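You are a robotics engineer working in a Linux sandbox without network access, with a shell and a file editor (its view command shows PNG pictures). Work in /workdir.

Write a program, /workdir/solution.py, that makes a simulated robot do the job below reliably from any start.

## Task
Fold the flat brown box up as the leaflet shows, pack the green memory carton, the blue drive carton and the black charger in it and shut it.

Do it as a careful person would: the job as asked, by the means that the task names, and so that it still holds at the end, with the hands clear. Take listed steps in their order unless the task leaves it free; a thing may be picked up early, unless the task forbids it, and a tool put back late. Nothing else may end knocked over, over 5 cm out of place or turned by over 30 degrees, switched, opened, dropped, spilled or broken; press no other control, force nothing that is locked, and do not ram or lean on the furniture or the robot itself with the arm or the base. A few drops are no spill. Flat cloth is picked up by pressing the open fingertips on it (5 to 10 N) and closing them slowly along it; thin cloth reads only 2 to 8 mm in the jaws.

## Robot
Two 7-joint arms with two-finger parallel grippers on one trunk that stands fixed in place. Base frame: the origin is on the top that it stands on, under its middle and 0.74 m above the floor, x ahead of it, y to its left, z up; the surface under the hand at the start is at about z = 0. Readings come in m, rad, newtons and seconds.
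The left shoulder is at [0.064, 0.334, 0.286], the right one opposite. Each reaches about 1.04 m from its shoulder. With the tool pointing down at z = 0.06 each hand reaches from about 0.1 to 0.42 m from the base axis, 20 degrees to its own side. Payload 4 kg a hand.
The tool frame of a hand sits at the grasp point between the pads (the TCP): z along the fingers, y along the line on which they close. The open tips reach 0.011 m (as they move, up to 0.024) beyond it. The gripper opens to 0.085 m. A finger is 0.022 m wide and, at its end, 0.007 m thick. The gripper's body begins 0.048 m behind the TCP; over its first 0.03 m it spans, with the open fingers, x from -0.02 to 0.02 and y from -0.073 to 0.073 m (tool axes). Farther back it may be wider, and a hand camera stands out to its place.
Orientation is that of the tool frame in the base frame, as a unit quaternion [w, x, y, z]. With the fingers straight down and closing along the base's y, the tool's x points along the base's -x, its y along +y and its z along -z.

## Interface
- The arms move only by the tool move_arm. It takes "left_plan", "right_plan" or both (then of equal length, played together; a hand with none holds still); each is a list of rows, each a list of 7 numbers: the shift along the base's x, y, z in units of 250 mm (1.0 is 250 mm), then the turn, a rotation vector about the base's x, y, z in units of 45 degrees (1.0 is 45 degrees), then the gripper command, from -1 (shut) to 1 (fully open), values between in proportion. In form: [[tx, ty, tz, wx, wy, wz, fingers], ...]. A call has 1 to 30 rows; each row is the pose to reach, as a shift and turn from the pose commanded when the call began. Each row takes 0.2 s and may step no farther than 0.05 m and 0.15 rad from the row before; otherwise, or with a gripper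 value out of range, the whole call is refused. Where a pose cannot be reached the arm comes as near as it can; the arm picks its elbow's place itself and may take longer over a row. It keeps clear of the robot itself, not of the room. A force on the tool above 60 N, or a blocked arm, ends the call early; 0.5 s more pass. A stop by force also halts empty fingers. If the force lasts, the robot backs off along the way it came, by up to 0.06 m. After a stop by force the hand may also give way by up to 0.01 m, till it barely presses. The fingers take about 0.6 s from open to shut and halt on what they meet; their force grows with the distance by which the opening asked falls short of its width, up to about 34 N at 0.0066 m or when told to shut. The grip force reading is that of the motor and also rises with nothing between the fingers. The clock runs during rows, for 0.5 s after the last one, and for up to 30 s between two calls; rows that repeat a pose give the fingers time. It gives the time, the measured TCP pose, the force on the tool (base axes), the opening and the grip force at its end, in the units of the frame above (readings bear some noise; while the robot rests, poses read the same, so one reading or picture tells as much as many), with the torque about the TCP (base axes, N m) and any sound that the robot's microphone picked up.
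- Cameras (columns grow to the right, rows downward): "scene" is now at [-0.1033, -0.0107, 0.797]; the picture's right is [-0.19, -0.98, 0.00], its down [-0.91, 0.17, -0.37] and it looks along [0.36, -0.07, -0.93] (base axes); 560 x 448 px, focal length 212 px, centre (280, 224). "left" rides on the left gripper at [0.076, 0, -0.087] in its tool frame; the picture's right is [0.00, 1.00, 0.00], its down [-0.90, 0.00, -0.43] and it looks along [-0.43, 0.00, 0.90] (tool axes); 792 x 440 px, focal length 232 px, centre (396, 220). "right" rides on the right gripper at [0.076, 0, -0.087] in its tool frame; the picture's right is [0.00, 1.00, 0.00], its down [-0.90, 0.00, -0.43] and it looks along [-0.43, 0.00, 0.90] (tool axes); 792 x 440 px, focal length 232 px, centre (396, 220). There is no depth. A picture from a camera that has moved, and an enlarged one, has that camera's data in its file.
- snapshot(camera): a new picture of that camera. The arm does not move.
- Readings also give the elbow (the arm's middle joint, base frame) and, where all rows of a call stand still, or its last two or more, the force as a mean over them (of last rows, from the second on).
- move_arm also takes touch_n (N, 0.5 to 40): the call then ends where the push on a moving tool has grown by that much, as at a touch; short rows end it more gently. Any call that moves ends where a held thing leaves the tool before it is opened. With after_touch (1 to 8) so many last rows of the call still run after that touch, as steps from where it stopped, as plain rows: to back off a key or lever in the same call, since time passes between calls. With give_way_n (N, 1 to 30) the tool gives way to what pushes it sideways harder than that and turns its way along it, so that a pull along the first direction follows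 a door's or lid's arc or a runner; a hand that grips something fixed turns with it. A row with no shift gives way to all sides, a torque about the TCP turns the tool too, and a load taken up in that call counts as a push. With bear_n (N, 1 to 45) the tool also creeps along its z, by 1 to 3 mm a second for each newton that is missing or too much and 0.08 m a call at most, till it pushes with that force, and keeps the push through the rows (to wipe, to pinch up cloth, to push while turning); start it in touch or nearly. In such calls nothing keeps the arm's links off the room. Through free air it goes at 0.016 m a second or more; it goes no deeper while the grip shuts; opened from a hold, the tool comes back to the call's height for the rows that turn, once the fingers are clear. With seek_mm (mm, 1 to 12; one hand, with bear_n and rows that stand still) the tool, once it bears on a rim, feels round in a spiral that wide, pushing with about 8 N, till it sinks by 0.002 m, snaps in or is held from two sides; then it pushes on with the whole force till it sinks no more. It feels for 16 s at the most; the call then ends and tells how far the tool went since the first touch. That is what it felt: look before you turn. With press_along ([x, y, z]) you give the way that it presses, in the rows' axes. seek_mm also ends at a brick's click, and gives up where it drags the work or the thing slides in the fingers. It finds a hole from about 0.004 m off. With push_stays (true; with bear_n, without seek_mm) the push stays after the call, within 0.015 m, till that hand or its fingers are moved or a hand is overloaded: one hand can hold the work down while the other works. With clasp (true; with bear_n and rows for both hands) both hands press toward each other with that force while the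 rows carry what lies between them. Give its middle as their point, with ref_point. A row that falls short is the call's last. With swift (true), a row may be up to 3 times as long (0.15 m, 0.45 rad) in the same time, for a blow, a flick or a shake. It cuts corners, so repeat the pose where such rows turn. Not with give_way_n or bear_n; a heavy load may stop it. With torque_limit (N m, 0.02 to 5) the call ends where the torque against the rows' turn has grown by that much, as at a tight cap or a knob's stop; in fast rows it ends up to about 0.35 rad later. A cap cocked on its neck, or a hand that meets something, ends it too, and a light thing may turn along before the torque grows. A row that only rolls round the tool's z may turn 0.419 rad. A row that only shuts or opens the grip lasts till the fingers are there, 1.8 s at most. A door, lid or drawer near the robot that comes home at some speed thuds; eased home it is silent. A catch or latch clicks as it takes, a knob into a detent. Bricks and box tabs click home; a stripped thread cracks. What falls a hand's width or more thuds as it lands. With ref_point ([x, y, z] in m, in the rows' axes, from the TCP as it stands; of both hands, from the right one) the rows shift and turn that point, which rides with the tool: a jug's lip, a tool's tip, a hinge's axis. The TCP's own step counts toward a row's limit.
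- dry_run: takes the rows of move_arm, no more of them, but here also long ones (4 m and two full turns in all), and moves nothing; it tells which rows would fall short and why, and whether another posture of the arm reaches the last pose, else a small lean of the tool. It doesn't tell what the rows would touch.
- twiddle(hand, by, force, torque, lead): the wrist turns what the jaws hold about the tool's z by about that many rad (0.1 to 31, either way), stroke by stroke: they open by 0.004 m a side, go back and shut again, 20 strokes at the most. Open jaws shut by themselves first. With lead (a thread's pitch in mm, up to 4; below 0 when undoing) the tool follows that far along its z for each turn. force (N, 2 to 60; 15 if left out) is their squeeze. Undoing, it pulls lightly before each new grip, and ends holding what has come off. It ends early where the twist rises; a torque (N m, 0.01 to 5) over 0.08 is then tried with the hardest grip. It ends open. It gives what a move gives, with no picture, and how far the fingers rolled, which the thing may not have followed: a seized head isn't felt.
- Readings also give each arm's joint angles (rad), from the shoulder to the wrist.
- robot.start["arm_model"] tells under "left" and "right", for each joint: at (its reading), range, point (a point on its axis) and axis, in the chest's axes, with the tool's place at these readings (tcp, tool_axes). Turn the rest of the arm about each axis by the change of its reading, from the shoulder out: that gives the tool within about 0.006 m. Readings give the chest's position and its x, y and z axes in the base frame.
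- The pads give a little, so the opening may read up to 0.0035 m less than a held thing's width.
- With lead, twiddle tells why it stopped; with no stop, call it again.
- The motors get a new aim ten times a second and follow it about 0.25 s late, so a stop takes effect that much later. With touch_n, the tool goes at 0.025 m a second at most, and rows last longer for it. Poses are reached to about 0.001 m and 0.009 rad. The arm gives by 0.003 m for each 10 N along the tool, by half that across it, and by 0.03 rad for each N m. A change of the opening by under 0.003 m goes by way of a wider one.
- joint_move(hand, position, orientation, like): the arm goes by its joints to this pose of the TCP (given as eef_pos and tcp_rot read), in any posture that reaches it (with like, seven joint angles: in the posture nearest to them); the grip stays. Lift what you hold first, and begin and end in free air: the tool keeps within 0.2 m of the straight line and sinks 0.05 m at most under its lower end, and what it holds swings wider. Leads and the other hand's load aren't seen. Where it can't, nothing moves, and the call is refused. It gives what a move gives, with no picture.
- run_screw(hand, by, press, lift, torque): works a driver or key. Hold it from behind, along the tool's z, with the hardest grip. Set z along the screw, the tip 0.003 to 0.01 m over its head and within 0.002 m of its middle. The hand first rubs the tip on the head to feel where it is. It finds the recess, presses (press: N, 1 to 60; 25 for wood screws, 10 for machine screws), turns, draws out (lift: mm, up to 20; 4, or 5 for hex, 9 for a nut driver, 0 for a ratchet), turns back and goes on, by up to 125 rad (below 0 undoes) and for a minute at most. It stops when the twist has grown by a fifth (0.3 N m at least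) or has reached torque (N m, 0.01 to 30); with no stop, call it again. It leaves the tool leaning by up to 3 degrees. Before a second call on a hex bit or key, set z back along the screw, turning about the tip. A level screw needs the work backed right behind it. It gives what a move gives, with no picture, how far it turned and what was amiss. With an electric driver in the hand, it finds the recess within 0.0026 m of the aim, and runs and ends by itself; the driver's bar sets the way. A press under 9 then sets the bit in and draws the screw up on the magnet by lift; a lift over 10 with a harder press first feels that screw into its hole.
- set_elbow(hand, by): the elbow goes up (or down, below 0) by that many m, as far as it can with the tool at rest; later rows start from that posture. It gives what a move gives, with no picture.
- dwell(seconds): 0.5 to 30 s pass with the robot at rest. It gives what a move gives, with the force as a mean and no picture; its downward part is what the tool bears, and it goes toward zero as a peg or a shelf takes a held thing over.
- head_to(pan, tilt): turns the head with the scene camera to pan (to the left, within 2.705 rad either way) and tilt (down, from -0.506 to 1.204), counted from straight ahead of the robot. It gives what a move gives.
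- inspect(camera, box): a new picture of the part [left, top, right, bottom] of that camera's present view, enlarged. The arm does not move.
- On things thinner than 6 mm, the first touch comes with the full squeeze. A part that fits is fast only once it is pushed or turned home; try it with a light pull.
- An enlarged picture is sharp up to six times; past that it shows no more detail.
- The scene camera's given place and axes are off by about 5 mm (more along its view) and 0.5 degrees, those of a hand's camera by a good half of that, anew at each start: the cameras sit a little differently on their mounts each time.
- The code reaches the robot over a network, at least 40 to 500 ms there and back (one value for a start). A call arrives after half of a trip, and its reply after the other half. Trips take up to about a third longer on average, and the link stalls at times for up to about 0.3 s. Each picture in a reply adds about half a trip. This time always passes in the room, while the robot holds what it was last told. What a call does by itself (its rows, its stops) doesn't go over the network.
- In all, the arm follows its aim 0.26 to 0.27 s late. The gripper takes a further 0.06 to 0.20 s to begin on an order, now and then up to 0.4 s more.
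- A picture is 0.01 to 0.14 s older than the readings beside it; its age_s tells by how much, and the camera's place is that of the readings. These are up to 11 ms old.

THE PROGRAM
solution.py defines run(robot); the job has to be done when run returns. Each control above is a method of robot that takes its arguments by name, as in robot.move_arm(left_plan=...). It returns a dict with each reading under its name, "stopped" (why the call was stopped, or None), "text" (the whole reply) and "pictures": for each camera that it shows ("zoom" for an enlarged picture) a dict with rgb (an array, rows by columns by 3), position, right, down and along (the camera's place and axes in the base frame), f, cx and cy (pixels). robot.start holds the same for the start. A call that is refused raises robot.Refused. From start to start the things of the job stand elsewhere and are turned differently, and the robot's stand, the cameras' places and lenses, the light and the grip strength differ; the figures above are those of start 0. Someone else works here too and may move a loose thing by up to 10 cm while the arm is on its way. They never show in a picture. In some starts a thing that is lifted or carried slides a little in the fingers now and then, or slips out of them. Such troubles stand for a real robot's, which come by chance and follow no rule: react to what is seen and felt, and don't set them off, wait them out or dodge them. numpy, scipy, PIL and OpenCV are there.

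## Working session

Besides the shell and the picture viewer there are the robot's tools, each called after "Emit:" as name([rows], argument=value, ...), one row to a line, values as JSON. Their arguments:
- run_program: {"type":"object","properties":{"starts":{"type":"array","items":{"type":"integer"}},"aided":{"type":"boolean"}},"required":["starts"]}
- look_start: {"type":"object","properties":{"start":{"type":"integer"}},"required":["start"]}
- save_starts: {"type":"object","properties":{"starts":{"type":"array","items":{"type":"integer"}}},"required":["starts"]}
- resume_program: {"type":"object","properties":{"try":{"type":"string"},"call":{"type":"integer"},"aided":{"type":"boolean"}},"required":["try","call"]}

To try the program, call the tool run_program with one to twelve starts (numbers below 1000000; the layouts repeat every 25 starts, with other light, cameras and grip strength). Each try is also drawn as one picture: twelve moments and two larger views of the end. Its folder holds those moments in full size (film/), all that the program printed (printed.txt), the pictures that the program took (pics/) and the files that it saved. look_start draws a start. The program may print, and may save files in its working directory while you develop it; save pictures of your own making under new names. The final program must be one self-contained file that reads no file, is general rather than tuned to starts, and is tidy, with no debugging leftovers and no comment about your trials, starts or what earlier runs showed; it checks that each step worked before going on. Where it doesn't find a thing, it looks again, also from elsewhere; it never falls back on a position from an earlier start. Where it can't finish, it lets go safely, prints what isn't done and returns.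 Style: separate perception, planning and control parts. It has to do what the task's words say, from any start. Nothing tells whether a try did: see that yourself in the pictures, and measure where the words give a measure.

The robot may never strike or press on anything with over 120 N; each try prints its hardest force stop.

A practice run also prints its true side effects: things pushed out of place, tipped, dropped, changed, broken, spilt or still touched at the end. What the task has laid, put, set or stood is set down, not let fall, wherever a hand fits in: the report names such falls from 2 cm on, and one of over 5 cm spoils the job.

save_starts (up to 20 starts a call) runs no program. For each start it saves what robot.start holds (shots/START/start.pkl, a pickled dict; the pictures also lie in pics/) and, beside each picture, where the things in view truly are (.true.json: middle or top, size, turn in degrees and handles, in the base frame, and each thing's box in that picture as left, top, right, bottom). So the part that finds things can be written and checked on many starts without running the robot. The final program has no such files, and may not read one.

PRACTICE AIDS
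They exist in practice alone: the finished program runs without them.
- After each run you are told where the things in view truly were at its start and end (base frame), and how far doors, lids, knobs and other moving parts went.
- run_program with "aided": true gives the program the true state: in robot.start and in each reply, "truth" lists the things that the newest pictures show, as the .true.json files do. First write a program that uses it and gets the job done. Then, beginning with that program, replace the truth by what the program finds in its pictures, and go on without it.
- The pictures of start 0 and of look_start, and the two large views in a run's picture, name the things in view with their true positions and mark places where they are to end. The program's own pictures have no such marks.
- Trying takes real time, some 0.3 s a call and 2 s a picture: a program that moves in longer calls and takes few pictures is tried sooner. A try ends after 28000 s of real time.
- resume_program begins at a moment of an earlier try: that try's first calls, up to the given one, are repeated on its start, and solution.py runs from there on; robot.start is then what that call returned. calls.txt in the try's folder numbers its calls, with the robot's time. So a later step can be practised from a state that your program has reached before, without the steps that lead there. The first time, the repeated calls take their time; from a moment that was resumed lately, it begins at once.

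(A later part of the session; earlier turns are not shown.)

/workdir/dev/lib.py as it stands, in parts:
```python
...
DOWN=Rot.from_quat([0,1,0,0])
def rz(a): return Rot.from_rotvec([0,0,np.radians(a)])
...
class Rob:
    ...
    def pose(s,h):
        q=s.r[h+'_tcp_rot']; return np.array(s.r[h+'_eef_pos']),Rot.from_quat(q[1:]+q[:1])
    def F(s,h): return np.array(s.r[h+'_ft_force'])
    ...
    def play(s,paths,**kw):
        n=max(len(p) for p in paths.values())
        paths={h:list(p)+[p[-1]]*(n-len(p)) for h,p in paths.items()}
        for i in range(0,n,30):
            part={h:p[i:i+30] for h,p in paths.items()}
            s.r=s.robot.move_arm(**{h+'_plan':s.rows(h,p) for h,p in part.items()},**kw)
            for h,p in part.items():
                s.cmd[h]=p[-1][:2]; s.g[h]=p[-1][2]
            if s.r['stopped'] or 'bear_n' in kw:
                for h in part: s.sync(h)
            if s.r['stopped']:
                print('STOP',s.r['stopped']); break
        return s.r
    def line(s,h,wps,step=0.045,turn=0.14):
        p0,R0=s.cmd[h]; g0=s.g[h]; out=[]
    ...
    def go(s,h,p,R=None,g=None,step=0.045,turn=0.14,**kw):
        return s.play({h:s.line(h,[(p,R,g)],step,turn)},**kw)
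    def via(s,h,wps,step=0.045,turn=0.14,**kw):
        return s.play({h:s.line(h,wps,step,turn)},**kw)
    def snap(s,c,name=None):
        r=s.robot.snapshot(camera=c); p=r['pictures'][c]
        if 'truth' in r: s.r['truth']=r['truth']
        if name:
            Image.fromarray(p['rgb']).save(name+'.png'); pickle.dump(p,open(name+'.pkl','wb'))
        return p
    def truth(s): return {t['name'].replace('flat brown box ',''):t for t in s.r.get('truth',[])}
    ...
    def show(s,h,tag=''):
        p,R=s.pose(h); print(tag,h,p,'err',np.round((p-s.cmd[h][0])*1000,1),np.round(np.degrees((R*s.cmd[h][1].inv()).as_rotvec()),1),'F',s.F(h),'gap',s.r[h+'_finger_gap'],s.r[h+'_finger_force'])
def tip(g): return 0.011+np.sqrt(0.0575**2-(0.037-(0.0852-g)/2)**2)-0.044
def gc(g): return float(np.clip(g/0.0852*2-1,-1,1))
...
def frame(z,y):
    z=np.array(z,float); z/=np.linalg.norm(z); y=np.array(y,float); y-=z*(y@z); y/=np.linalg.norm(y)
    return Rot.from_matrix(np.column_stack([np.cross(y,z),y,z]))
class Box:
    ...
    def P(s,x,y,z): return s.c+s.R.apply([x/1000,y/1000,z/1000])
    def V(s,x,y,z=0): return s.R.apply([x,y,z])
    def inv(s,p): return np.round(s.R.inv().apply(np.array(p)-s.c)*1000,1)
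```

```bash
cd /workdir; cat > solution.py <<'E'
import sys; sys.path.insert(0,'/workdir/dev')
from lib import *
def run(robot):
    b=Rob(robot); B=Box(b.truth()); h='right'
    out=B.V(-1,0)
    def L(x,y,z): return B.P(x,y,z)+Z*tip(0)
    b.play({'left':b.line('left',[([0.4,0.25,0.25],rz(90)*DOWN),([0.35,0.2,0.2],rz(179)*DOWN)]),'right':b.line('right',[([0.4,-0.2,0.25],rz(-90)*DOWN),([0.35,-0.2,0.2],rz(-179)*DOWN)])})
    RL=frame(-Z,out)
    b.go('left',L(30,0,80),RL,-1); b.go('left',L(30,0,8),RL,-1); b.show('left')
    b.go('left',L(30,0,-3),touch_n=3)
    b.go('left',None,bear_n=35,push_stays=True); b.show('left','bear')
    R=RL
    def Pp(x,z): return B.P(x-7,0,z)+Z*tip(0)
    b.go(h,Pp(-152,80),R,-1); b.go(h,Pp(-152,6)); b.go(h,Pp(-152,-4),touch_n=3); b.show(h,'table'); p=B.inv(b.pose(h)[0]); print(p)
    print(b.r['right_joint angles'],b.r['left_joint angles'])
    z0=p[2]-tip(0)*1000+0.3
    for push in (1,3):
        b.go(h,Pp(-152,z0+3)); b.go(h,Pp(-152,z0)); print(B.inv(b.pose(h)[0]),b.F(h))
        b.go(h,Pp(-140,z0),touch_n=3,step=0.002); p=B.inv(b.pose(h)[0]); print('edge',p,B.R.inv().apply(b.F(h)))
        x0=p[0]+7
        for dz in (0,1,2,3,5,8):
            b.go(h,Pp(x0+push,z0+dz)); b.snap(h,'a%d_%d'%(push,dz)); print(dz,B.inv(b.pose(h)[0]),B.R.inv().apply(b.F(h)).round(1),b.F('left'),b.truth()['left side']['now'])
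        b.go(h,Pp(-158,z0+8))
E
```

```text
(no output)
```

Emit:
run_program(starts=[7], aided=true)

```text
start 7: the program ran to its end; ended at 33 s after 40 calls; force stops 0; side effects: none; picture: runs/010_start7/film.png
truly, at the start (base frame, m): flat brown box middle [0.209, 0.06, 0.002], turned 96.0 degrees; green memory carton middle [0.183, -0.207, 0.009], turned -156.0 degrees; flat brown box inside top [0.207, 0.06, 0.003], turned 96.0 degrees; blue drive carton middle [0.061, -0.209, 0.009], turned -80.0 degrees; black charger middle [0.19, 0.451, 0.012], turned -146.0 degrees; flat brown box left front ear middle [0.313, -0.053, 0.002], turned to -0.0 degrees (shut 90.0, open 0.0); flat brown box inner wall middle [0.349, 0.075, 0.002], turned to -0.0 degrees (shut 90.0, open 0.0); flat brown box wall top middle [0.324, 0.072, 0.002], turned to -0.0 degrees (shut 90.0, open 0.0); flat brown box left side middle [0.222, -0.063, 0.002], turned to 0.0 degrees (shut 90.0, open 0.0); flat brown box front wall middle [0.298, 0.07, 0.002], turned to -0.0 degrees (shut 90.0, open 0.0); flat brown box right front ear middle [0.287, 0.193, 0.002], turned to -0.0 degrees (shut 90.0, open 0.0)
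truly, at the end (base frame, m): flat brown box middle [0.209, 0.06, 0.002], turned 96.0 degrees; green memory carton middle [0.183, -0.207, 0.009], turned -156.0 degrees; flat brown box inside top [0.207, 0.06, 0.003], turned 96.0 degrees; blue drive carton middle [0.061, -0.209, 0.009], turned -80.0 degrees; black charger middle [0.19, 0.451, 0.012], turned -146.0 degrees; flat brown box right front ear middle [0.287, 0.193, 0.002], turned to -0.0 degrees (shut 90.0, open 0.0); flat brown box left front ear middle [0.313, -0.053, 0.002], turned to -0.0 degrees (shut 90.0, open 0.0); flat brown box inner wall middle [0.349, 0.075, 0.002], turned to -0.0 degrees (shut 90.0, open 0.0); flat brown box wall top middle [0.324, 0.072, 0.002], turned to -0.0 degrees (shut 90.0, open 0.0); flat brown box front wall middle [0.298, 0.07, 0.002], turned to -0.0 degrees (shut 90.0, open 0.0); flat brown box right side middle [0.196, 0.184, 0.002], turned to 0.0 degrees (shut 90.0, open 0.0); flat brown box left side middle [0.222, -0.063, 0.002], turned to 0.0 degrees (shut 90.0, open 0.0); flat brown box left back ear middle [0.134, -0.072, 0.002], turned to 0.0 degrees (shut 90.0, open 0.0); flat brown box right back ear middle [0.108, 0.174, 0.002], turned to 0.0 degrees (shut 90.0, open 0.0); flat brown box back wall middle [0.12, 0.051, 0.002], turned to -0.0 degrees (shut 90.0, open 0.0); bracket screw middle [0.19, -0.407, 0.014], turned 90.0 degrees
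truly, parts that move: flat brown box left front ear turns from 90 (shut) to 0 (open) degrees: -0 at the start, -0 to -0 on the way, -0 at the end; flat brown box inner wall turns from 90 (shut) to 0 (open) degrees: -0 at the start, -0 to -0 on the way, -0 at the end; flat brown box wall top turns from 90 (shut) to 0 (open) degrees: -0 at the start, -0 to -0 on the way, -0 at the end; flat brown box left side turns from 90 (shut) to 0 (open) degrees: 0 at the start, 0 to 0 on the way, 0 at the end; flat brown box front wall turns from 90 (shut) to 0 (open) degrees: -0 at the start, -0 to -0 on the way, -0 at the end; flat brown box right front ear turns from 90 (shut) to 0 (open) degrees: -0 at the start, -0 to -0 on the way, -0 at the end; flat brown box right side turns from 90 (shut) to 0 (open) degrees: 0 at the start, 0 to 0 on the way, 0 at the end; flat brown box left back ear turns from 90 (shut) to 0 (open) degrees: 0 at the start, 0 to 0 on the way, 0 at the end
 left [0.3589 0.2273 0.1536] err [153.  137.5 121.4] [   0.    -0.1 -123.1] F [-1.   1.2  0.1] gap 0.0002 22.3
bear left [0.3593 0.2256 0.1372] err [0. 0. 0.] [0. 0. 0.] F [-1.  -0.4 -0.3] gap 0.0002 22.2
table right [ 0.3562 -0.1316  0.1051] err [130.6 -33.5  84.9] [  0.   -0.1 109.5] F [ 0.  -0.6 -0.3] gap 0.0 22.5
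[-205.9 -126.4  105.1]
[0.213, 0.478, -0.499, 2.082, 0.363, 0.663, 1.063] [1.154, 1.461, 2.131, 2.224, -1.126, 1.932, -3.058]
[-204.4 -126.1  130.5] [-0.4 -0.5  0.2]
edge [-203.4 -127.2  130.6] [-0.1048  0.916  -0.2   ]
0 [-258.4 -126.9  130.7] [ 0.1 -0.1 -0.1] [ 0.6 -0.5  0.4] 0.0
1 [-258.5 -127.   131.7] [ 0.  -0.6  0.8] [-0.5 -0.1  0.3] 0.0
2 [-258.5 -127.2  132.7] [-0.4 -0.2 -0.4] [-0.5  0.5 -0.1] 0.0
3 [-258.4 -127.2  133.6] [-0.1 -0.4  0.3] [0.4 0.2 0.5] 0.0
5 [-258.3 -126.7  136. ] [0.3 0.1 0.5] [-0.5  0.5 -0.9] 0.0
8 [-258.4 -126.6  139.4] [-0.2 -0.4 -0.1] [0.  0.3 0. ] 0.0
[-214.8 -126.3  131.1] [-0.8  0.4 -0.1]
edge [-202.8 -126.8  130. ] [1.2666 0.5707 0.2   ]
0 [-257.1 -127.3  131. ] [-0.   0.7 -0.3] [ 0.6 -0.6  0.1] 0.0
1 [-257.1 -127.3  131.9] [ 0.2 -0.5 -1. ] [-0.6 -0.5 -0.6] 0.0
2 [-257.2 -127.5  132.9] [ 0.4  0.3 -0.4] [ 0.6  0.5 -0.4] 0.0
3 [-257.1 -127.   134.2] [-0.   0.6  0.5] [0.3 0.4 0.4] 0.0
5 [-256.  -126.9  136.2] [-0.5  1.1  0.6] [-0.4 -0.5 -0.1] 0.0
8 [-256.3 -126.9  139.1] [-0.7  0.1  0. ] [ 0.7  0.  -1. ] 0.0
```

```bash
cd /workdir; cat >> dev/lib.py <<'E'
SH={'left':np.array([0.06,0.33,0.286]),'right':np.array([0.06,-0.33,0.286])}
def wrap(a): return (a+np.pi)%(2*np.pi)-np.pi
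def split(R):
    """R = tilt * Rz(psi) * FWD ; FWD: camera along +x"""
    z=R.apply([0,0,1]); ax=np.cross(-Z,z); n=np.linalg.norm(ax)
    tilt=ax/n*np.arctan2(n,-z[2]) if n>1e-9 else np.zeros(3)
    x=(Rot.from_rotvec(-tilt)*R).apply([1,0,0]); return np.arctan2(x[1],x[0]),tilt
FWD=Rot.from_quat([1,0,0,0])
def join(psi,tilt): return Rot.from_rotvec(tilt)*Rot.from_rotvec([0,0,psi])*FWD
def radial(h,p,R):
    w=p-0.31*R.apply([0,0,1])-SH[h]; return np.arctan2(w[1],w[0])
def travel_path(s,h,wps,step=0.045,turn=0.13):
    p0,R0=s.cmd[h]; g0=s.g[h]; a0,t0=split(R0)
    ref=radial(h,p0,R0)-s.r[h+'_joint angles'][6]; a0=ref+wrap(a0-ref); out=[]
    for w in wps:
        p=np.array(w[0],float); R=w[1] if len(w)>1 and w[1] is not None else R0; g=w[2] if len(w)>2 and w[2] is not None else g0
        a,t=split(R); rho=radial(h,p,R); a=rho+wrap(a-rho)
        n=int(max(np.linalg.norm(p-p0)/step,np.hypot(a-a0,np.linalg.norm(t-t0))/turn*1.05))+1
        out+=[(p0+(p-p0)*k/n,join(a0+(a-a0)*k/n,t0+(t-t0)*k/n),g) for k in range(1,n+1)]
        p0,R0,g0,a0,t0=p,R,g,a,t
    return out
def travel(s,**kw): return s.play({h:travel_path(s,h,w) for h,w in kw.items()})
Rob.travel=travel
def joints(s,h): return np.round(s.r[h+'_joint angles'],2)
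Rob.q=joints
E
python3 - <<'E'
import re
s=open('/workdir/solution.py').read()
a=s.index("    b.play({'left'"); e=s.index("\n",a)
s=s[:a]+"    b.travel(left=[([0.35,0.2,0.2],FWD)],right=[([0.35,-0.2,0.2],FWD)]); print(b.q('left'),b.q('right'))"+s[e:]
s=s.replace("RL=frame(-Z,out)","RL=frame(-Z,out); print(RL.apply([1,0,0]))")
open('/workdir/solution.py','w').write(s)
E
```

```text
(no output)
```

Emit:
run_program(starts=[7], aided=true)

```text
start 7: the program ran to its end; ended at 34 s after 40 calls; force stops 0; side effects: none; picture: runs/011_start7/film.png
truly, at the start (base frame, m): flat brown box middle [0.209, 0.06, 0.002], turned 96.0 degrees; green memory carton middle [0.183, -0.207, 0.009], turned -156.0 degrees; flat brown box inside top [0.207, 0.06, 0.003], turned 96.0 degrees; blue drive carton middle [0.061, -0.209, 0.009], turned -80.0 degrees; black charger middle [0.19, 0.451, 0.012], turned -146.0 degrees; flat brown box left front ear middle [0.313, -0.053, 0.002], turned to -0.0 degrees (shut 90.0, open 0.0); flat brown box inner wall middle [0.349, 0.075, 0.002], turned to -0.0 degrees (shut 90.0, open 0.0); flat brown box wall top middle [0.324, 0.072, 0.002], turned to -0.0 degrees (shut 90.0, open 0.0); flat brown box left side middle [0.222, -0.063, 0.002], turned to 0.0 degrees (shut 90.0, open 0.0); flat brown box front wall middle [0.298, 0.07, 0.002], turned to -0.0 degrees (shut 90.0, open 0.0); flat brown box right front ear middle [0.287, 0.193, 0.002], turned to -0.0 degrees (shut 90.0, open 0.0)
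truly, at the end (base frame, m): flat brown box middle [0.209, 0.06, 0.002], turned 96.0 degrees; green memory carton middle [0.183, -0.207, 0.009], turned -156.0 degrees; flat brown box inside top [0.207, 0.06, 0.003], turned 96.0 degrees; blue drive carton middle [0.061, -0.209, 0.009], turned -80.0 degrees; black charger middle [0.19, 0.451, 0.012], turned -146.0 degrees; flat brown box right front ear middle [0.287, 0.193, 0.002], turned to -0.0 degrees (shut 90.0, open 0.0); flat brown box left front ear middle [0.313, -0.053, 0.002], turned to -0.0 degrees (shut 90.0, open 0.0); flat brown box front wall middle [0.298, 0.07, 0.002], turned to -0.0 degrees (shut 90.0, open 0.0); flat brown box right side middle [0.196, 0.184, 0.002], turned to 0.0 degrees (shut 90.0, open 0.0); flat brown box left side middle [0.222, -0.063, 0.002], turned to 0.0 degrees (shut 90.0, open 0.0); flat brown box wall top middle [0.324, 0.072, 0.002], turned to -0.0 degrees (shut 90.0, open 0.0); flat brown box inner wall middle [0.349, 0.075, 0.002], turned to -0.0 degrees (shut 90.0, open 0.0); flat brown box right back ear middle [0.108, 0.174, 0.002], turned to 0.0 degrees (shut 90.0, open 0.0); flat brown box left back ear middle [0.134, -0.072, 0.002], turned to 0.0 degrees (shut 90.0, open 0.0); flat brown box back wall middle [0.12, 0.051, 0.002], turned to -0.0 degrees (shut 90.0, open 0.0); flat brown box right lid wing middle [0.022, 0.155, 0.002], turned to 0.0 degrees (shut 90.0, open 0.0)
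truly, parts that move: flat brown box left front ear turns from 90 (shut) to 0 (open) degrees: -0 at the start, -0 to -0 on the way, -0 at the end; flat brown box inner wall turns from 90 (shut) to 0 (open) degrees: -0 at the start, -0 to -0 on the way, -0 at the end; flat brown box wall top turns from 90 (shut) to 0 (open) degrees: -0 at the start, -0 to -0 on the way, -0 at the end; flat brown box left side turns from 90 (shut) to 0 (open) degrees: 0 at the start, 0 to 0 on the way, 0 at the end; flat brown box front wall turns from 90 (shut) to 0 (open) degrees: -0 at the start, -0 to -0 on the way, -0 at the end; flat brown box right front ear turns from 90 (shut) to 0 (open) degrees: -0 at the start, -0 to -0 on the way, -0 at the end; flat brown box right side turns from 90 (shut) to 0 (open) degrees: 0 at the start, 0 to 0 on the way, 0 at the end; flat brown box left back ear turns from 90 (shut) to 0 (open) degrees: 0 at the start, 0 to 0 on the way, 0 at the end
[ 0.61  0.21  0.54  1.79 -0.12  1.17 -1.48] [-0.27  1.36 -2.12  1.76  1.23  2.05  3.06]
[0.9945 0.1045 0.    ]
 left [0.2835 0.1598 0.0957] err [77.6 70.  63.5] [ 0.1  0.1 83. ] F [0.  0.8 0.7] gap 0.0002 22.1
bear left [0.2843 0.1595 0.0785] err [0. 0. 0.] [0. 0. 0.] F [ 0.   0.4 -0.2] gap 0.0002 22.5
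table right [ 0.3089 -0.0791  0.0404] err [83.3 19.  20.2] [  0.3   0.  -91.2] F [ 0.  -0.6 -0.3] gap 0.0 21.5
[-148.8  -84.8   40.4]
[0.0, 1.485, -1.684, 2.135, 1.442, 1.621, 2.651] [0.827, 0.428, 0.236, 2.374, -0.283, 0.363, -1.902]
[-147.7  -84.7   61. ] [ 0.7  0.2 -0.1]
edge [-134.5  -84.3   60.9] [-0.5077 -0.0472  0.6   ]
0 [-121.6  -84.7   60.6] [ 0.3 -0.1 -0.1] [ 1.1 -0.3  0. ] 0.0
1 [-121.4  -84.4   61.9] [-0.2  0.4 -0.7] [-0.5 -0.1  0.3] 0.0
2 [-121.5  -84.6   62.9] [-0.1  0.4  0.7] [ 0.1  0.3 -0.5] 0.0
3 [-121.4  -84.4   64.9] [-0.3 -0.1  0. ] [-0.3  0.8  0.5] 0.0
5 [-121.6  -84.6   67. ] [-0.9  0.1  0.7] [ 0.3  0.1 -0.2] 0.0
8 [-121.5  -85.4   70.4] [-0.4  0.4  0.4] [ 0.6  0.1 -0.2] 0.0
[-146.5  -84.1   61.4] [-0.4  0.4  0.2]
edge [-134.7  -84.6   61.1] [-0.7538  0.4814 -0.3   ]
0 [-120.6  -85.6   61.1] [ 0.3  0.7 -0.2] [ 0.1 -0.1  0.3] 0.0
1 [-120.6  -85.2   62.4] [-0.5 -0.1  0.1] [-0.6 -0.5 -0.6] 0.0
2 [-120.7  -85.6   63.4] [-0.1  0.1  0.4] [0.1 0.7 0.4] 0.0
3 [-120.5  -84.5   64.5] [ 0.8 -0.3  0.3] [ 0.5  0.1 -0.7] 0.0
5 [-119.6  -84.1   66.6] [-0.1  0.7 -0.3] [ 0.2  0.6 -0.1] 0.0
8 [-120.   -84.2   69.9] [0.6 0.4 0.3] [0.1 0.  0.3] 0.0
```

```bash
cd /workdir; python3 - <<'E'
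s=open('dev/lib.py').read()
s=s.replace("ref=radial(h,p0,R0)-s.r[h+'_joint angles'][6]","ref=radial(h,p0,R0)+(1 if h=='right' else -1)*s.r[h+'_joint angles'][6]")
s=s.replace("""            if s.r['stopped'] or 'bear_n' in kw:""","""            for h in part:
                p,R=s.pose(h)
                if not s.r['stopped'] and 'bear_n' not in kw and (np.linalg.norm(p-s.cmd[h][0])>0.012 or (R*s.cmd[h][1].inv()).magnitude()>0.08):
                    s.show(h,'SHORT'); print(s.q(h),s.r['text'].split('time_s')[0],s.r['text'].split('head pan')[1]); raise SystemExit
            if s.r['stopped'] or 'bear_n' in kw:""")
s=s.replace("print('STOP',s.r['stopped'])","print('STOP',s.r['stopped'][8:75])")
open('dev/lib.py','w').write(s)
E
```

```text
(no output)
```

Emit:
run_program(starts=[7], aided=true)

```text
start 7: the program ran to its end; ended at 38 s after 40 calls; force stops 0; side effects: spares box is still touched; picture: runs/012_start7/film.png
truly, at the start (base frame, m): flat brown box middle [0.209, 0.06, 0.002], turned 96.0 degrees; green memory carton middle [0.183, -0.207, 0.009], turned -156.0 degrees; flat brown box inside top [0.207, 0.06, 0.003], turned 96.0 degrees; blue drive carton middle [0.061, -0.209, 0.009], turned -80.0 degrees; black charger middle [0.19, 0.451, 0.012], turned -146.0 degrees; flat brown box left front ear middle [0.313, -0.053, 0.002], turned to -0.0 degrees (shut 90.0, open 0.0); flat brown box inner wall middle [0.349, 0.075, 0.002], turned to -0.0 degrees (shut 90.0, open 0.0); flat brown box wall top middle [0.324, 0.072, 0.002], turned to -0.0 degrees (shut 90.0, open 0.0); flat brown box left side middle [0.222, -0.063, 0.002], turned to 0.0 degrees (shut 90.0, open 0.0); flat brown box front wall middle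 [0.298, 0.07, 0.002], turned to -0.0 degrees (shut 90.0, open 0.0); flat brown box right front ear middle [0.287, 0.193, 0.002], turned to -0.0 degrees (shut 90.0, open 0.0)
truly, at the end (base frame, m): flat brown box middle [0.209, 0.06, 0.002], turned 96.0 degrees; green memory carton middle [0.183, -0.207, 0.009], turned -156.0 degrees; flat brown box inside top [0.207, 0.06, 0.003], turned 96.0 degrees; blue drive carton middle [0.061, -0.209, 0.009], turned -80.0 degrees; black charger middle [0.19, 0.451, 0.012], turned -146.0 degrees; flat brown box left side middle [0.222, -0.063, 0.002], turned to 0.0 degrees (shut 90.0, open 0.0); flat brown box front wall middle [0.298, 0.07, 0.002], turned to 0.0 degrees (shut 90.0, open 0.0); flat brown box right side middle [0.196, 0.184, 0.002], turned to 0.1 degrees (shut 90.0, open 0.0); flat brown box back wall middle [0.12, 0.051, 0.002], turned to 0.1 degrees (shut 90.0, open 0.0); flat brown box left back ear middle [0.134, -0.072, 0.002], turned to 0.1 degrees (shut 90.0, open 0.0); flat brown box left front ear middle [0.313, -0.054, 0.002], turned to -0.0 degrees (shut 90.0, open 0.0); flat brown box wall top middle [0.324, 0.072, 0.002], turned to -0.0 degrees (shut 90.0, open 0.0); flat brown box right back ear middle [0.108, 0.174, 0.002], turned to 0.1 degrees (shut 90.0, open 0.0); flat brown box right front ear middle [0.287, 0.193, 0.002], turned to 0.0 degrees (shut 90.0, open 0.0); flat brown box inner wall middle [0.349, 0.075, 0.002], turned to -0.0 degrees (shut 90.0, open 0.0); flat brown box lid middle [0.037, 0.042, 0.002], turned to -0.0 degrees (shut 90.0, open 0.0)
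truly, parts that move: flat brown box left front ear turns from 90 (shut) to 0 (open) degrees: -0 at the start, -0 to -0 on the way, -0 at the end; flat brown box inner wall turns from 90 (shut) to 0 (open) degrees: -0 at the start, -0 to -0 on the way, -0 at the end; flat brown box wall top turns from 90 (shut) to 0 (open) degrees: -0 at the start, -0 to -0 on the way, -0 at the end; flat brown box left side turns from 90 (shut) to 0 (open) degrees: 0 at the start, 0 to 7.2 on the way, 0 at the end; flat brown box front wall turns from 90 (shut) to 0 (open) degrees: -0 at the start, -0 to -0 on the way, 0 at the end; flat brown box right front ear turns from 90 (shut) to 0 (open) degrees: -0 at the start, -0 to -0 on the way, 0 at the end; flat brown box right side turns from 90 (shut) to 0 (open) degrees: 0 at the start, 0 to 0.1 on the way, 0.1 at the end; flat brown box right back ear turns from 90 (shut) to 0 (open) degrees: 0 at the start, 0 to 0.1 on the way, 0.1 at the end
[ 0.61  0.16  0.22  2.07 -0.04  0.92 -0.36] [ 0.27  0.17 -0.17  2.06  0.03  0.92 -0.45]
[0.9945 0.1045 0.    ]
 left [0.2069 0.0907 0.0316] err [ 1.   0.9 -0.6] [-0.   0.2 -0. ] F [ 0.   0.8 -0.5] gap 0.0002 22.7
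STOP in row 1 (left hand): the force on the tool changed by as much as w
bear left [0.2071 0.0903 0.0265] err [0. 0. 0.] [0. 0. 0.] F [-1.   2.5 16.6] gap 0.0002 17.9
STOP in row 1 (right hand): the force on the tool changed by as much as 
table right [ 0.2258 -0.1008  0.0238] err [0. 0. 0.] [0. 0. 0.] F [-0.3 -0.3  0.2] gap 0.0 22.6
[-161.7    0.1   23.8]
[0.864, 0.565, -0.103, 2.388, 0.293, 0.199, -1.129] [1.044, 0.55, 0.04, 2.402, -0.129, 0.188, -0.986]
[-157.3   -0.7   23.9] [-0.9  0.8  0.9]
STOP in row 5 (right hand): the force on the tool changed by as much as 
edge [-152.    -0.6   24.2] [-0.9211 -1.1098  1.1   ]
0 [-151.7    0.4   24.3] [-2.1 -1.   0.2] [-2.3  4.2 33.9] 0.1
1 [-151.6    0.5   25. ] [-2.1 -0.8 -0.4] [-2.1  2.9 32.9] 1.3
2 [-151.6    0.6   26.5] [-2.5 -1.5 -1.4] [-2.   4.7 34.1] 2.9
3 [-151.6    0.6   27.2] [-2.5 -1.6 -0.6] [-1.   4.2 33.5] 3.5
5 [-150.2   -0.4   30.5] [-0.9 -0.4 -0.6] [-2.2  4.2 32.8] 1.0
8 [-151.    -0.2   33.3] [-0.  -0.3  0.3] [-2.9  4.1 34.7] 1.0
[-159.1    0.6   24.4] [ 0.3 -0.3  1.1]
STOP in row 6 (right hand): the force on the tool changed by as much as 
edge [-151.7   -0.1   23.9] [-1.188  -0.7801  0.1   ]
0 [-151.3   -0.2   23.9] [-3.9 -0.1  0.2] [-2.   4.1 34.2] 0.4
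1 [-151.8   -0.2   24.5] [-4.5 -1.  -0.9] [-2.7  3.6 33.4] 1.2
2 [-151.4   -0.2   26.3] [-5.9 -2.2 -1.5] [-0.8  3.4 33.6] 3.3
3 [-151.3   -0.2   26.9] [-3.8 -0.9 -0.4] [-2.1  4.6 34.1] 4.2
5 [-151.1    0.1   29.2] [-4.2 -1.6 -1.5] [-2.1  3.5 34.7] 7.2
8 [-147.7    0.2   33.7] [-0.8  0.2  0. ] [-2.7  4.5 33.3] 0.0
```

```bash
cd /workdir; cat > solution.py <<'E'
import sys; sys.path.insert(0,'/workdir/dev')
from lib import *
def run(robot):
    b=Rob(robot); B=Box(b.truth()); h='right'
    out=B.V(-1,0)
    def L(x,y,z): return B.P(x,y,z)+Z*tip(0)
    b.travel(left=[([0.35,0.2,0.2],FWD)],right=[([0.35,-0.2,0.2],FWD)])
    RL=frame(-Z,out)
    b.go('left',L(60,0,80),RL,-1); b.go('left',L(60,0,8),RL,-1); b.show('left')
    b.go('left',L(60,0,-3),touch_n=3)
    b.go('left',None,bear_n=30,push_stays=True)
    def Pp(x,z): return B.P(x-7,0,z)+Z*tip(0)
    def arc(ph,r): return Pp(-101.5-r*np.cos(np.radians(ph)),1.5+r*np.sin(np.radians(ph))-1.5*np.cos(np.radians(ph)))
    def rep(t): b.snap(h,'a%s'%t); print(t,B.inv(b.pose(h)[0]-Z*tip(0)),B.R.inv().apply(b.F(h)).round(1),b.truth()['left side']['now'],b.truth()['flat brown box']['centre'])
    b.go(h,Pp(-152,80),RL,-1); b.go(h,Pp(-152,6)); b.go(h,Pp(-152,0)); rep('down')
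    b.go(h,Pp(-140,0),step=0.004); rep('push')
    for a in (10,20,30,45,60):
        b.via(h,[(arc(k,38.5),) for k in np.arange(a-5,a+1,5)]); rep(a)
    b.go(h,arc(60,60)); rep('rel')
    b.via(h,[(Pp(-160,50),),(Pp(-160,15),)]);rep('low')
    for x,z in ((-120,15),(-103,25),(-90,25),(-80,20),(-70,14)):
        b.go(h,Pp(x,z),step=0.01); rep('p%d'%-x)
        b.go(h,Pp(-135,z)); rep('r%d'%-x)
    robot.dwell(seconds=20); rep('wait')
E
```

```text
(no output)
```

Emit:
run_program(starts=[7], aided=true)

```text
start 7: the program ran to its end; ended at 66 s after 47 calls; force stops 0; side effects: spares box is still touched; picture: runs/013_start7/film.png
truly, at the start (base frame, m): flat brown box middle [0.209, 0.06, 0.002], turned 96.0 degrees; green memory carton middle [0.183, -0.207, 0.009], turned -156.0 degrees; flat brown box inside top [0.207, 0.06, 0.003], turned 96.0 degrees; blue drive carton middle [0.061, -0.209, 0.009], turned -80.0 degrees; black charger middle [0.19, 0.451, 0.012], turned -146.0 degrees; flat brown box left front ear middle [0.313, -0.053, 0.002], turned to -0.0 degrees (shut 90.0, open 0.0); flat brown box inner wall middle [0.349, 0.075, 0.002], turned to -0.0 degrees (shut 90.0, open 0.0); flat brown box wall top middle [0.324, 0.072, 0.002], turned to -0.0 degrees (shut 90.0, open 0.0); flat brown box left side middle [0.222, -0.063, 0.002], turned to 0.0 degrees (shut 90.0, open 0.0); flat brown box front wall middle [0.298, 0.07, 0.002], turned to -0.0 degrees (shut 90.0, open 0.0); flat brown box right front ear middle [0.287, 0.193, 0.002], turned to -0.0 degrees (shut 90.0, open 0.0)
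truly, at the end (base frame, m): flat brown box middle [0.209, 0.06, 0.002], turned 96.0 degrees; green memory carton middle [0.183, -0.207, 0.009], turned -156.0 degrees; flat brown box inside top [0.207, 0.06, 0.003], turned 96.0 degrees; blue drive carton middle [0.061, -0.209, 0.009], turned -80.0 degrees; black charger middle [0.19, 0.451, 0.012], turned -146.0 degrees; flat brown box left side middle [0.222, -0.063, 0.002], turned to 0.0 degrees (shut 90.0, open 0.0); flat brown box right side middle [0.196, 0.184, 0.002], turned to 0.1 degrees (shut 90.0, open 0.0); flat brown box left back ear middle [0.134, -0.072, 0.002], turned to 0.1 degrees (shut 90.0, open 0.0); flat brown box left front ear middle [0.313, -0.054, 0.002], turned to 0.0 degrees (shut 90.0, open 0.0); flat brown box front wall middle [0.298, 0.069, 0.002], turned to 0.0 degrees (shut 90.0, open 0.0); flat brown box back wall middle [0.12, 0.051, 0.002], turned to 0.1 degrees (shut 90.0, open 0.0); flat brown box right back ear middle [0.108, 0.174, 0.002], turned to 0.1 degrees (shut 90.0, open 0.0); flat brown box right front ear middle [0.288, 0.193, 0.002], turned to 0.0 degrees (shut 90.0, open 0.0); flat brown box wall top middle [0.324, 0.072, 0.002], turned to -0.0 degrees (shut 90.0, open 0.0); flat brown box inner wall middle [0.349, 0.075, 0.002], turned to -0.0 degrees (shut 90.0, open 0.0); flat brown box left lid wing middle [0.046, -0.071, 0.002], turned to -0.0 degrees (shut 90.0, open 0.0)
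truly, parts that move: flat brown box left front ear turns from 90 (shut) to 0 (open) degrees: -0 at the start, -0 to -0 on the way, 0 at the end; flat brown box inner wall turns from 90 (shut) to 0 (open) degrees: -0 at the start, -0 to -0 on the way, -0 at the end; flat brown box wall top turns from 90 (shut) to 0 (open) degrees: -0 at the start, -0 to -0 on the way, -0 at the end; flat brown box left side turns from 90 (shut) to 0 (open) degrees: 0 at the start, 0 to 0 on the way, 0 at the end; flat brown box front wall turns from 90 (shut) to 0 (open) degrees: -0 at the start, -0 to -0 on the way, 0 at the end; flat brown box right front ear turns from 90 (shut) to 0 (open) degrees: -0 at the start, -0 to -0 on the way, 0 at the end; flat brown box right side turns from 90 (shut) to 0 (open) degrees: 0 at the start, 0 to 0.1 on the way, 0.1 at the end; flat brown box right back ear turns from 90 (shut) to 0 (open) degrees: 0 at the start, 0 to 0.1 on the way, 0.1 at the end
 left [0.2033 0.1209 0.0323] err [0.6 1.2 0.1] [-0.2 -0.  -0.2] F [ 0.1  0.6 -0.7] gap 0.0002 22.7
STOP in row 1 (left hand): the force on the tool changed by as much as w
down [-161.3   -1.1    0.3] [-0.1 -0.1 -0.2] 0.0 [0.209, 0.06, 0.002]
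push [-148.2   -0.6    2.4] [-2.6  0.7  4.2] -0.0 [0.209, 0.06, 0.002]
10 [-146.7   -0.3    7.6] [-0.1  1.2  0.1] 0.0 [0.209, 0.06, 0.002]
20 [-144.7   -0.3   14. ] [ 1.1  0.1 -0.3] 0.0 [0.209, 0.06, 0.002]
30 [-142.4   -0.2   20.1] [-0.8 -0.8 -0.1] 0.0 [0.209, 0.06, 0.002]
45 [-135.6    0.4   28.6] [ 0.1 -0.4  0.2] 0.0 [0.209, 0.06, 0.002]
60 [-128.    -0.6   35. ] [-0.4 -0.6  0.8] 0.0 [0.209, 0.06, 0.002]
rel [-139.2    0.7   54.1] [-0.3  0.2 -0.1] 0.0 [0.209, 0.06, 0.002]
low [-168.1   -0.    16.7] [0.3 0.3 0.1] 0.0 [0.209, 0.06, 0.002]
p120 [-127.2   -0.5   16.4] [-0.3  0.7 -0.2] 0.0 [0.209, 0.06, 0.002]
r120 [-142.6   -0.8   16. ] [-0.3  0.1 -0.8] 0.0 [0.209, 0.06, 0.002]
p103 [-110.4   -1.5   25.9] [-0.  -0.4  0.3] 0.0 [0.209, 0.06, 0.002]
r103 [-140.6   -0.1   25.7] [-0.2  1.  -0.3] 0.0 [0.209, 0.06, 0.002]
p90 [-97.5  -1.1  24.9] [0.2 0.4 0.2] 0.0 [0.209, 0.06, 0.002]
r90 [-144.4   -1.5   25.2] [-1.4 -0.2 -0.7] 0.0 [0.209, 0.06, 0.002]
p80 [-87.9  -1.4  19.6] [-0.4 -0.4  0.1] 0.0 [0.209, 0.06, 0.002]
r80 [-142.    -0.6   21.3] [0.1 0.2 0.5] 0.0 [0.209, 0.06, 0.002]
p70 [-77.7  -0.9  14.5] [0.7 0.4 0.1] 0.0 [0.209, 0.06, 0.002]
r70 [-142.    -1.5   16.3] [-0.1  0.7  0.9] 0.0 [0.209, 0.06, 0.002]
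wait [-142.    -1.5   16.3] [-0.1  0.7  0.9] 0.0 [0.209, 0.06, 0.002]
```

```bash
cd /workdir; cat > solution.py <<'E'
import sys; sys.path.insert(0,'/workdir/dev')
from lib import *
def run(robot):
    b=Rob(robot); B=Box(b.truth()); h='right'
    out=B.V(-1,0)
    def L(x,y,z): return B.P(x,y,z)+Z*tip(0)
    b.travel(left=[([0.35,0.2,0.2],FWD)],right=[([0.35,-0.2,0.2],FWD)])
    RL=frame(-Z,out)
    b.go('left',L(70,0,80),RL,-1); b.go('left',L(70,0,8),RL,-1); b.show('left')
    b.go('left',L(70,0,-3),touch_n=3)
    b.go('left',None,bear_n=30,push_stays=True)
    R=Rot.from_rotvec(Z*-np.pi/2)*RL
    def Pp(x,z): return B.P(x-11,0,z)+Z*tip(0)
    def arc(ph,r): return Pp(-101.5-r*np.cos(np.radians(ph)),1.5+r*np.sin(np.radians(ph))-1.5*np.cos(np.radians(ph)))
    def rep(t): b.snap(h,'a%s'%t); print(t,B.inv(b.pose(h)[0]-Z*tip(0))+[11,0,0],B.R.inv().apply(b.F(h)).round(1),b.truth()['left side']['now'],b.truth()['flat brown box']['centre'])
    b.travel(right=[(Pp(-152,80),R,-1)]); b.go(h,Pp(-152,6)); b.go(h,Pp(-152,-1)); rep('down')
    b.go(h,Pp(-141,-0.5),step=0.004); rep('push')
    for a in (10,20,30,45,60):
        b.via(h,[(arc(k,39.5),) for k in np.arange(a-5,a+1,5)]); rep(a)
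    b.go(h,arc(60,60)); rep('rel')
    b.via(h,[(Pp(-160,50),),(Pp(-160,10),)]);rep('low')
    for x,z in ((-120,15),(-103,25),(-90,25),(-80,20),(-70,14)):
        b.go(h,Pp(x,z),step=0.01); rep('p%d'%-x)
        b.go(h,Pp(-135,z)); rep('r%d'%-x)
    robot.dwell(seconds=20); rep('wait')
E
```

```text
(no output)
```

Emit:
run_program(starts=[7], aided=true)

```text
start 7: the program ran to its end; ended at 65 s after 47 calls; force stops 0; side effects: spares box is still touched; picture: runs/014_start7/film.png
truly, at the start (base frame, m): flat brown box middle [0.209, 0.06, 0.002], turned 96.0 degrees; green memory carton middle [0.183, -0.207, 0.009], turned -156.0 degrees; flat brown box inside top [0.207, 0.06, 0.003], turned 96.0 degrees; blue drive carton middle [0.061, -0.209, 0.009], turned -80.0 degrees; black charger middle [0.19, 0.451, 0.012], turned -146.0 degrees; flat brown box left front ear middle [0.313, -0.053, 0.002], turned to -0.0 degrees (shut 90.0, open 0.0); flat brown box inner wall middle [0.349, 0.075, 0.002], turned to -0.0 degrees (shut 90.0, open 0.0); flat brown box wall top middle [0.324, 0.072, 0.002], turned to -0.0 degrees (shut 90.0, open 0.0); flat brown box left side middle [0.222, -0.063, 0.002], turned to 0.0 degrees (shut 90.0, open 0.0); flat brown box front wall middle [0.298, 0.07, 0.002], turned to -0.0 degrees (shut 90.0, open 0.0); flat brown box right front ear middle [0.287, 0.193, 0.002], turned to -0.0 degrees (shut 90.0, open 0.0)
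truly, at the end (base frame, m): flat brown box middle [0.209, 0.06, 0.002], turned 96.0 degrees; green memory carton middle [0.183, -0.207, 0.009], turned -156.0 degrees; flat brown box inside top [0.207, 0.06, 0.003], turned 96.0 degrees; blue drive carton middle [0.061, -0.209, 0.009], turned -80.0 degrees; black charger middle [0.19, 0.451, 0.012], turned -146.0 degrees; flat brown box left side middle [0.222, -0.063, 0.002], turned to 0.0 degrees (shut 90.0, open 0.0); flat brown box right side middle [0.196, 0.184, 0.002], turned to 0.1 degrees (shut 90.0, open 0.0); flat brown box left back ear middle [0.134, -0.072, 0.002], turned to 0.0 degrees (shut 90.0, open 0.0); flat brown box left front ear middle [0.313, -0.054, 0.002], turned to -0.0 degrees (shut 90.0, open 0.0); flat brown box right back ear middle [0.108, 0.174, 0.002], turned to 0.1 degrees (shut 90.0, open 0.0); flat brown box right front ear middle [0.288, 0.193, 0.002], turned to 0.0 degrees (shut 90.0, open 0.0); flat brown box front wall middle [0.298, 0.069, 0.002], turned to 0.0 degrees (shut 90.0, open 0.0); flat brown box back wall middle [0.12, 0.051, 0.002], turned to 0.1 degrees (shut 90.0, open 0.0); flat brown box wall top middle [0.324, 0.072, 0.002], turned to -0.0 degrees (shut 90.0, open 0.0); flat brown box inner wall middle [0.349, 0.075, 0.002], turned to -0.0 degrees (shut 90.0, open 0.0); flat brown box left lid wing middle [0.046, -0.071, 0.002], turned to -0.0 degrees (shut 90.0, open 0.0)
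truly, parts that move: flat brown box left front ear turns from 90 (shut) to 0 (open) degrees: -0 at the start, -0 to -0 on the way, -0 at the end; flat brown box inner wall turns from 90 (shut) to 0 (open) degrees: -0 at the start, -0 to -0 on the way, -0 at the end; flat brown box wall top turns from 90 (shut) to 0 (open) degrees: -0 at the start, -0 to -0 on the way, -0 at the end; flat brown box left side turns from 90 (shut) to 0 (open) degrees: 0 at the start, 0 to 7.5 on the way, 0 at the end; flat brown box front wall turns from 90 (shut) to 0 (open) degrees: -0 at the start, -0 to -0 on the way, 0 at the end; flat brown box right front ear turns from 90 (shut) to 0 (open) degrees: -0 at the start, -0 to -0 on the way, 0 at the end; flat brown box right side turns from 90 (shut) to 0 (open) degrees: 0 at the start, 0 to 0.1 on the way, 0.1 at the end; flat brown box right back ear turns from 90 (shut) to 0 (open) degrees: 0 at the start, 0 to 0.1 on the way, 0.1 at the end
 left [0.2024 0.1308 0.0318] err [ 0.7  1.2 -0.4] [-0.   0.1  0.3] F [0.  0.7 0.8] gap 0.0002 22.1
STOP in row 1 (left hand): the force on the tool changed by as much as w
down [-153.5    0.1   -0.2] [-0.   0.8  3.1] 0.0 [0.209, 0.06, 0.002]
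push [-145.7    0.5   -0.1] [-7.4 -0.6  2.4] -0.0 [0.209, 0.06, 0.002]
10 [-145.3    0.5    5.7] [-6.1  0.6 -1.5] 7.5 [0.209, 0.06, 0.002]
20 [-138.9   -0.1   14. ] [1.1 0.2 0. ] 0.0 [0.209, 0.06, 0.002]
30 [-136.4    0.    20.8] [-0.6 -0.9 -0.1] 0.0 [0.209, 0.06, 0.002]
45 [-129.1   -0.2   28.6] [ 0.1 -0.4  0.3] 0.0 [0.209, 0.06, 0.002]
60 [-121.4   -0.5   35.7] [-0.4 -0.6  0.8] 0.0 [0.209, 0.06, 0.002]
rel [-132.6    0.7   53.6] [ 0.1 -0.   0.1] 0.0 [0.209, 0.06, 0.002]
low [-161.1    0.5   11.2] [ 0.3  0.3 -0.1] 0.0 [0.209, 0.06, 0.002]
p120 [-120.4    0.4   15.4] [-0.3  0.7 -0.2] 0.0 [0.209, 0.06, 0.002]
r120 [-135.6   -0.3   15.8] [-0.5  0.2 -0.8] 0.0 [0.209, 0.06, 0.002]
p103 [-103.6   -1.    25.1] [-0.2 -0.5  0.3] 0.0 [0.209, 0.06, 0.002]
r103 [-133.8    0.4   25.6] [-0.8 -0.5  0.1] 0.0 [0.209, 0.06, 0.002]
p90 [-90.3  -0.1  24.8] [-0.4 -0.3  0. ] 0.0 [0.209, 0.06, 0.002]
r90 [-137.7   -0.8   24.7] [ 0.4 -0.1  0.4] 0.0 [0.209, 0.06, 0.002]
p80 [-80.7  -1.1  19.6] [ 0.5 -0.1 -0.2] 0.0 [0.209, 0.06, 0.002]
r80 [-135.2    0.5   21.1] [-0.3  0.6 -0.1] 0.0 [0.209, 0.06, 0.002]
p70 [-70.6  -0.1  14.1] [ 0.  -0.7 -1. ] 0.0 [0.209, 0.06, 0.002]
r70 [-135.3   -0.6   16.3] [-0.2 -0.9  0.1] 0.0 [0.209, 0.06, 0.002]
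wait [-135.3   -0.6   16.3] [-0.2 -0.9  0.1] 0.0 [0.209, 0.06, 0.002]
```

```bash
cd /workdir; cat > solution.py <<'E'
import sys; sys.path.insert(0,'/workdir/dev')
from lib import *
def run(robot):
    b=Rob(robot); B=Box(b.truth()); h='right'
    out=B.V(-1,0)
    def L(x,y,z): return B.P(x,y,z)+Z*tip(0)
    b.travel(left=[([0.35,0.2,0.2],FWD)],right=[([0.35,-0.2,0.2],FWD)])
    RL=frame(-Z,out)
    b.go('left',L(80,0,80),RL,-1); b.go('left',L(80,0,8),RL,-1)
    b.go('left',L(80,0,-3),touch_n=3)
    b.go('left',None,bear_n=35,push_stays=True)
    first=True
    for name,tilt,pre in (('pad',4,6),('pad',12,6),('narrow',0,9)):
        T=Rot.from_rotvec(np.cross(Z,out)*np.radians(tilt))
        if name=='pad':
            R=T*RL; g=0.06; off=np.array([0,g/2,tip(g)]); z0=6.5*np.sin(np.radians(tilt))
        else:
            R=T*Rot.from_rotvec(Z*-np.pi/2)*RL; g=0; off=np.array([-0.011,0,tip(0)]); z0=0
        def Pp(x,z): return B.P(x,0,z)-R.apply(off)
        def arc(ph,r): return Pp(-101.5-r*np.cos(np.radians(ph)),z0-0.5+r*np.sin(np.radians(ph)))
        def rep(t): p,Rm=b.pose(h); print(t,B.inv(p+Rm.apply(off))[[0,2]],B.R.inv().apply(b.F(h)).round(1)[[0,2]],b.truth()['left side']['now'],end='; ')
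        b.travel(right=[(Pp(-154,60),R,gc(g))]); b.go(h,Pp(-154,6)); b.go(h,Pp(-154,z0-0.7))
        if first: b.snap(h,'a'); first=False
        print('\n',name,tilt);rep('down')
        b.go(h,Pp(-146.5+pre,z0-0.5),step=0.004); rep('push')
        for a in (4,8,11,14,17,20,25,30,40,50):
            b.go(h,arc(a,45-pre)); rep(a)
            if a>8 and b.truth()['left side']['now']<2: break
        b.go(h,arc(a,62)); rep('rel')
E
```

```text
(no output)
```

Emit:
run_program(starts=[7], aided=true)

```text
start 7: the program ran to its end; ended at 44 s after 37 calls; force stops 0; side effects: spares box is still touched; picture: runs/015_start7/film.png
truly, at the start (base frame, m): flat brown box middle [0.209, 0.06, 0.002], turned 96.0 degrees; green memory carton middle [0.183, -0.207, 0.009], turned -156.0 degrees; flat brown box inside top [0.207, 0.06, 0.003], turned 96.0 degrees; blue drive carton middle [0.061, -0.209, 0.009], turned -80.0 degrees; black charger middle [0.19, 0.451, 0.012], turned -146.0 degrees; flat brown box left front ear middle [0.313, -0.053, 0.002], turned to -0.0 degrees (shut 90.0, open 0.0); flat brown box inner wall middle [0.349, 0.075, 0.002], turned to -0.0 degrees (shut 90.0, open 0.0); flat brown box wall top middle [0.324, 0.072, 0.002], turned to -0.0 degrees (shut 90.0, open 0.0); flat brown box left side middle [0.222, -0.063, 0.002], turned to 0.0 degrees (shut 90.0, open 0.0); flat brown box front wall middle [0.298, 0.07, 0.002], turned to -0.0 degrees (shut 90.0, open 0.0); flat brown box right front ear middle [0.287, 0.193, 0.002], turned to -0.0 degrees (shut 90.0, open 0.0)
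truly, at the end (base frame, m): flat brown box middle [0.208, 0.063, 0.002], turned 96.0 degrees; green memory carton middle [0.183, -0.207, 0.009], turned -156.0 degrees; flat brown box inside top [0.206, 0.063, 0.003], turned 96.0 degrees; blue drive carton middle [0.061, -0.209, 0.009], turned -80.0 degrees; black charger middle [0.19, 0.451, 0.012], turned -146.0 degrees; flat brown box right side middle [0.195, 0.187, 0.002], turned to 0.4 degrees (shut 90.0, open 0.0); flat brown box left side middle [0.219, -0.06, 0.007], turned to 14.2 degrees (shut 90.0, open 0.0); flat brown box right front ear middle [0.287, 0.196, 0.002], turned to 0.0 degrees (shut 90.0, open 0.0); flat brown box right back ear middle [0.107, 0.178, 0.002], turned to 0.1 degrees (shut 90.0, open 0.0); flat brown box left front ear middle [0.311, -0.051, 0.007], turned to 0.0 degrees (shut 90.0, open 0.0); flat brown box left back ear middle [0.131, -0.068, 0.007], turned to 0.1 degrees (shut 90.0, open 0.0); flat brown box front wall middle [0.296, 0.072, 0.002], turned to 0.0 degrees (shut 90.0, open 0.0); flat brown box back wall middle [0.119, 0.055, 0.002], turned to 0.1 degrees (shut 90.0, open 0.0); flat brown box wall top middle [0.322, 0.074, 0.002], turned to -0.0 degrees (shut 90.0, open 0.0); flat brown box inner wall middle [0.347, 0.077, 0.002], turned to -0.0 degrees (shut 90.0, open 0.0); flat brown box right lid wing middle [0.021, 0.159, 0.002], turned to 0.1 degrees (shut 90.0, open 0.0)
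truly, parts that move: flat brown box left front ear turns from 90 (shut) to 0 (open) degrees: -0 at the start, -0 to -0 on the way, 0 at the end; flat brown box inner wall turns from 90 (shut) to 0 (open) degrees: -0 at the start, -0 to -0 on the way, -0 at the end; flat brown box wall top turns from 90 (shut) to 0 (open) degrees: -0 at the start, -0 to -0 on the way, -0 at the end; flat brown box left side turns from 90 (shut) to 0 (open) degrees: 0 at the start, -0.1 to 39.4 on the way, 14.2 at the end; flat brown box front wall turns from 90 (shut) to 0 (open) degrees: -0 at the start, -0 to -0 on the way, 0 at the end; flat brown box right front ear turns from 90 (shut) to 0 (open) degrees: -0 at the start, -0 to -0 on the way, 0 at the end; flat brown box right side turns from 90 (shut) to 0 (open) degrees: 0 at the start, 0 to 0.4 on the way, 0.4 at the end; flat brown box right back ear turns from 90 (shut) to 0 (open) degrees: 0 at the start, 0 to 0.1 on the way, 0.1 at the end
STOP in row 1 (left hand): the force on the tool changed by as much as w

 pad 4
down [-155.7    0. ] [-0.2  1.4] 0.0; push [-143.5    2.1] [-4.3  6.6] -0.1; 4 [-141.2    3. ] [-0.4  2.1] -0.0; 8 [-140.8    5.3] [ 1.1 -0.3] -0.0; 11 [-139.9    7.3] [0.1 0.1] -0.0; rel [-161.7   12.6] [-0.1  0.8] -0.0; 
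 pad 12
down [-154.9    3.1] [0.8 0. ] -0.0; push [-140.8    3.4] [-1.3  2.3] -0.0; 4 [-140.6    5.1] [-0.1  0.6] -0.0; 8 [-140.4    7.2] [ 0.7 -0.1] -0.0; 11 [-140.3    9.3] [-0.7 -0.1] -0.0; rel [-162.8   13.4] [ 1.2 -0.4] -0.0; 
 narrow 0
down [-154.9   -0.2] [ 0.6 -0.5] -0.0; push [-144.9    0.1] [-12.4   3.3] -0.0; 4 [-144.1    0.6] [-12.1   0.5] 0.8; 8 [-143.7    3.7] [-11.6  -0.3] 4.6; 11 [-143.2    5.7] [-11.3  -1.2] 7.2; 14 [-142.8    7.5] [-9.6 -1.9] 9.5; 17 [-142.7    8.8] [-9.8 -1.7] 11.0; 20 [-142.2   10.5] [-10.5  -1.1] 12.5; 25 [-141.9   13. ] [-10.8  -1.2] 15.2; 30 [-140.5   15.8] [-11.3  -0.3] 20.5; 40 [-137.5   22.5] [-12.4   2.5] 29.9; 50 [-133.1   28.6] [-15.5   6.7] 39.3; rel [-141.8   47.6] [-0.5 -0.5] 14.2;
```

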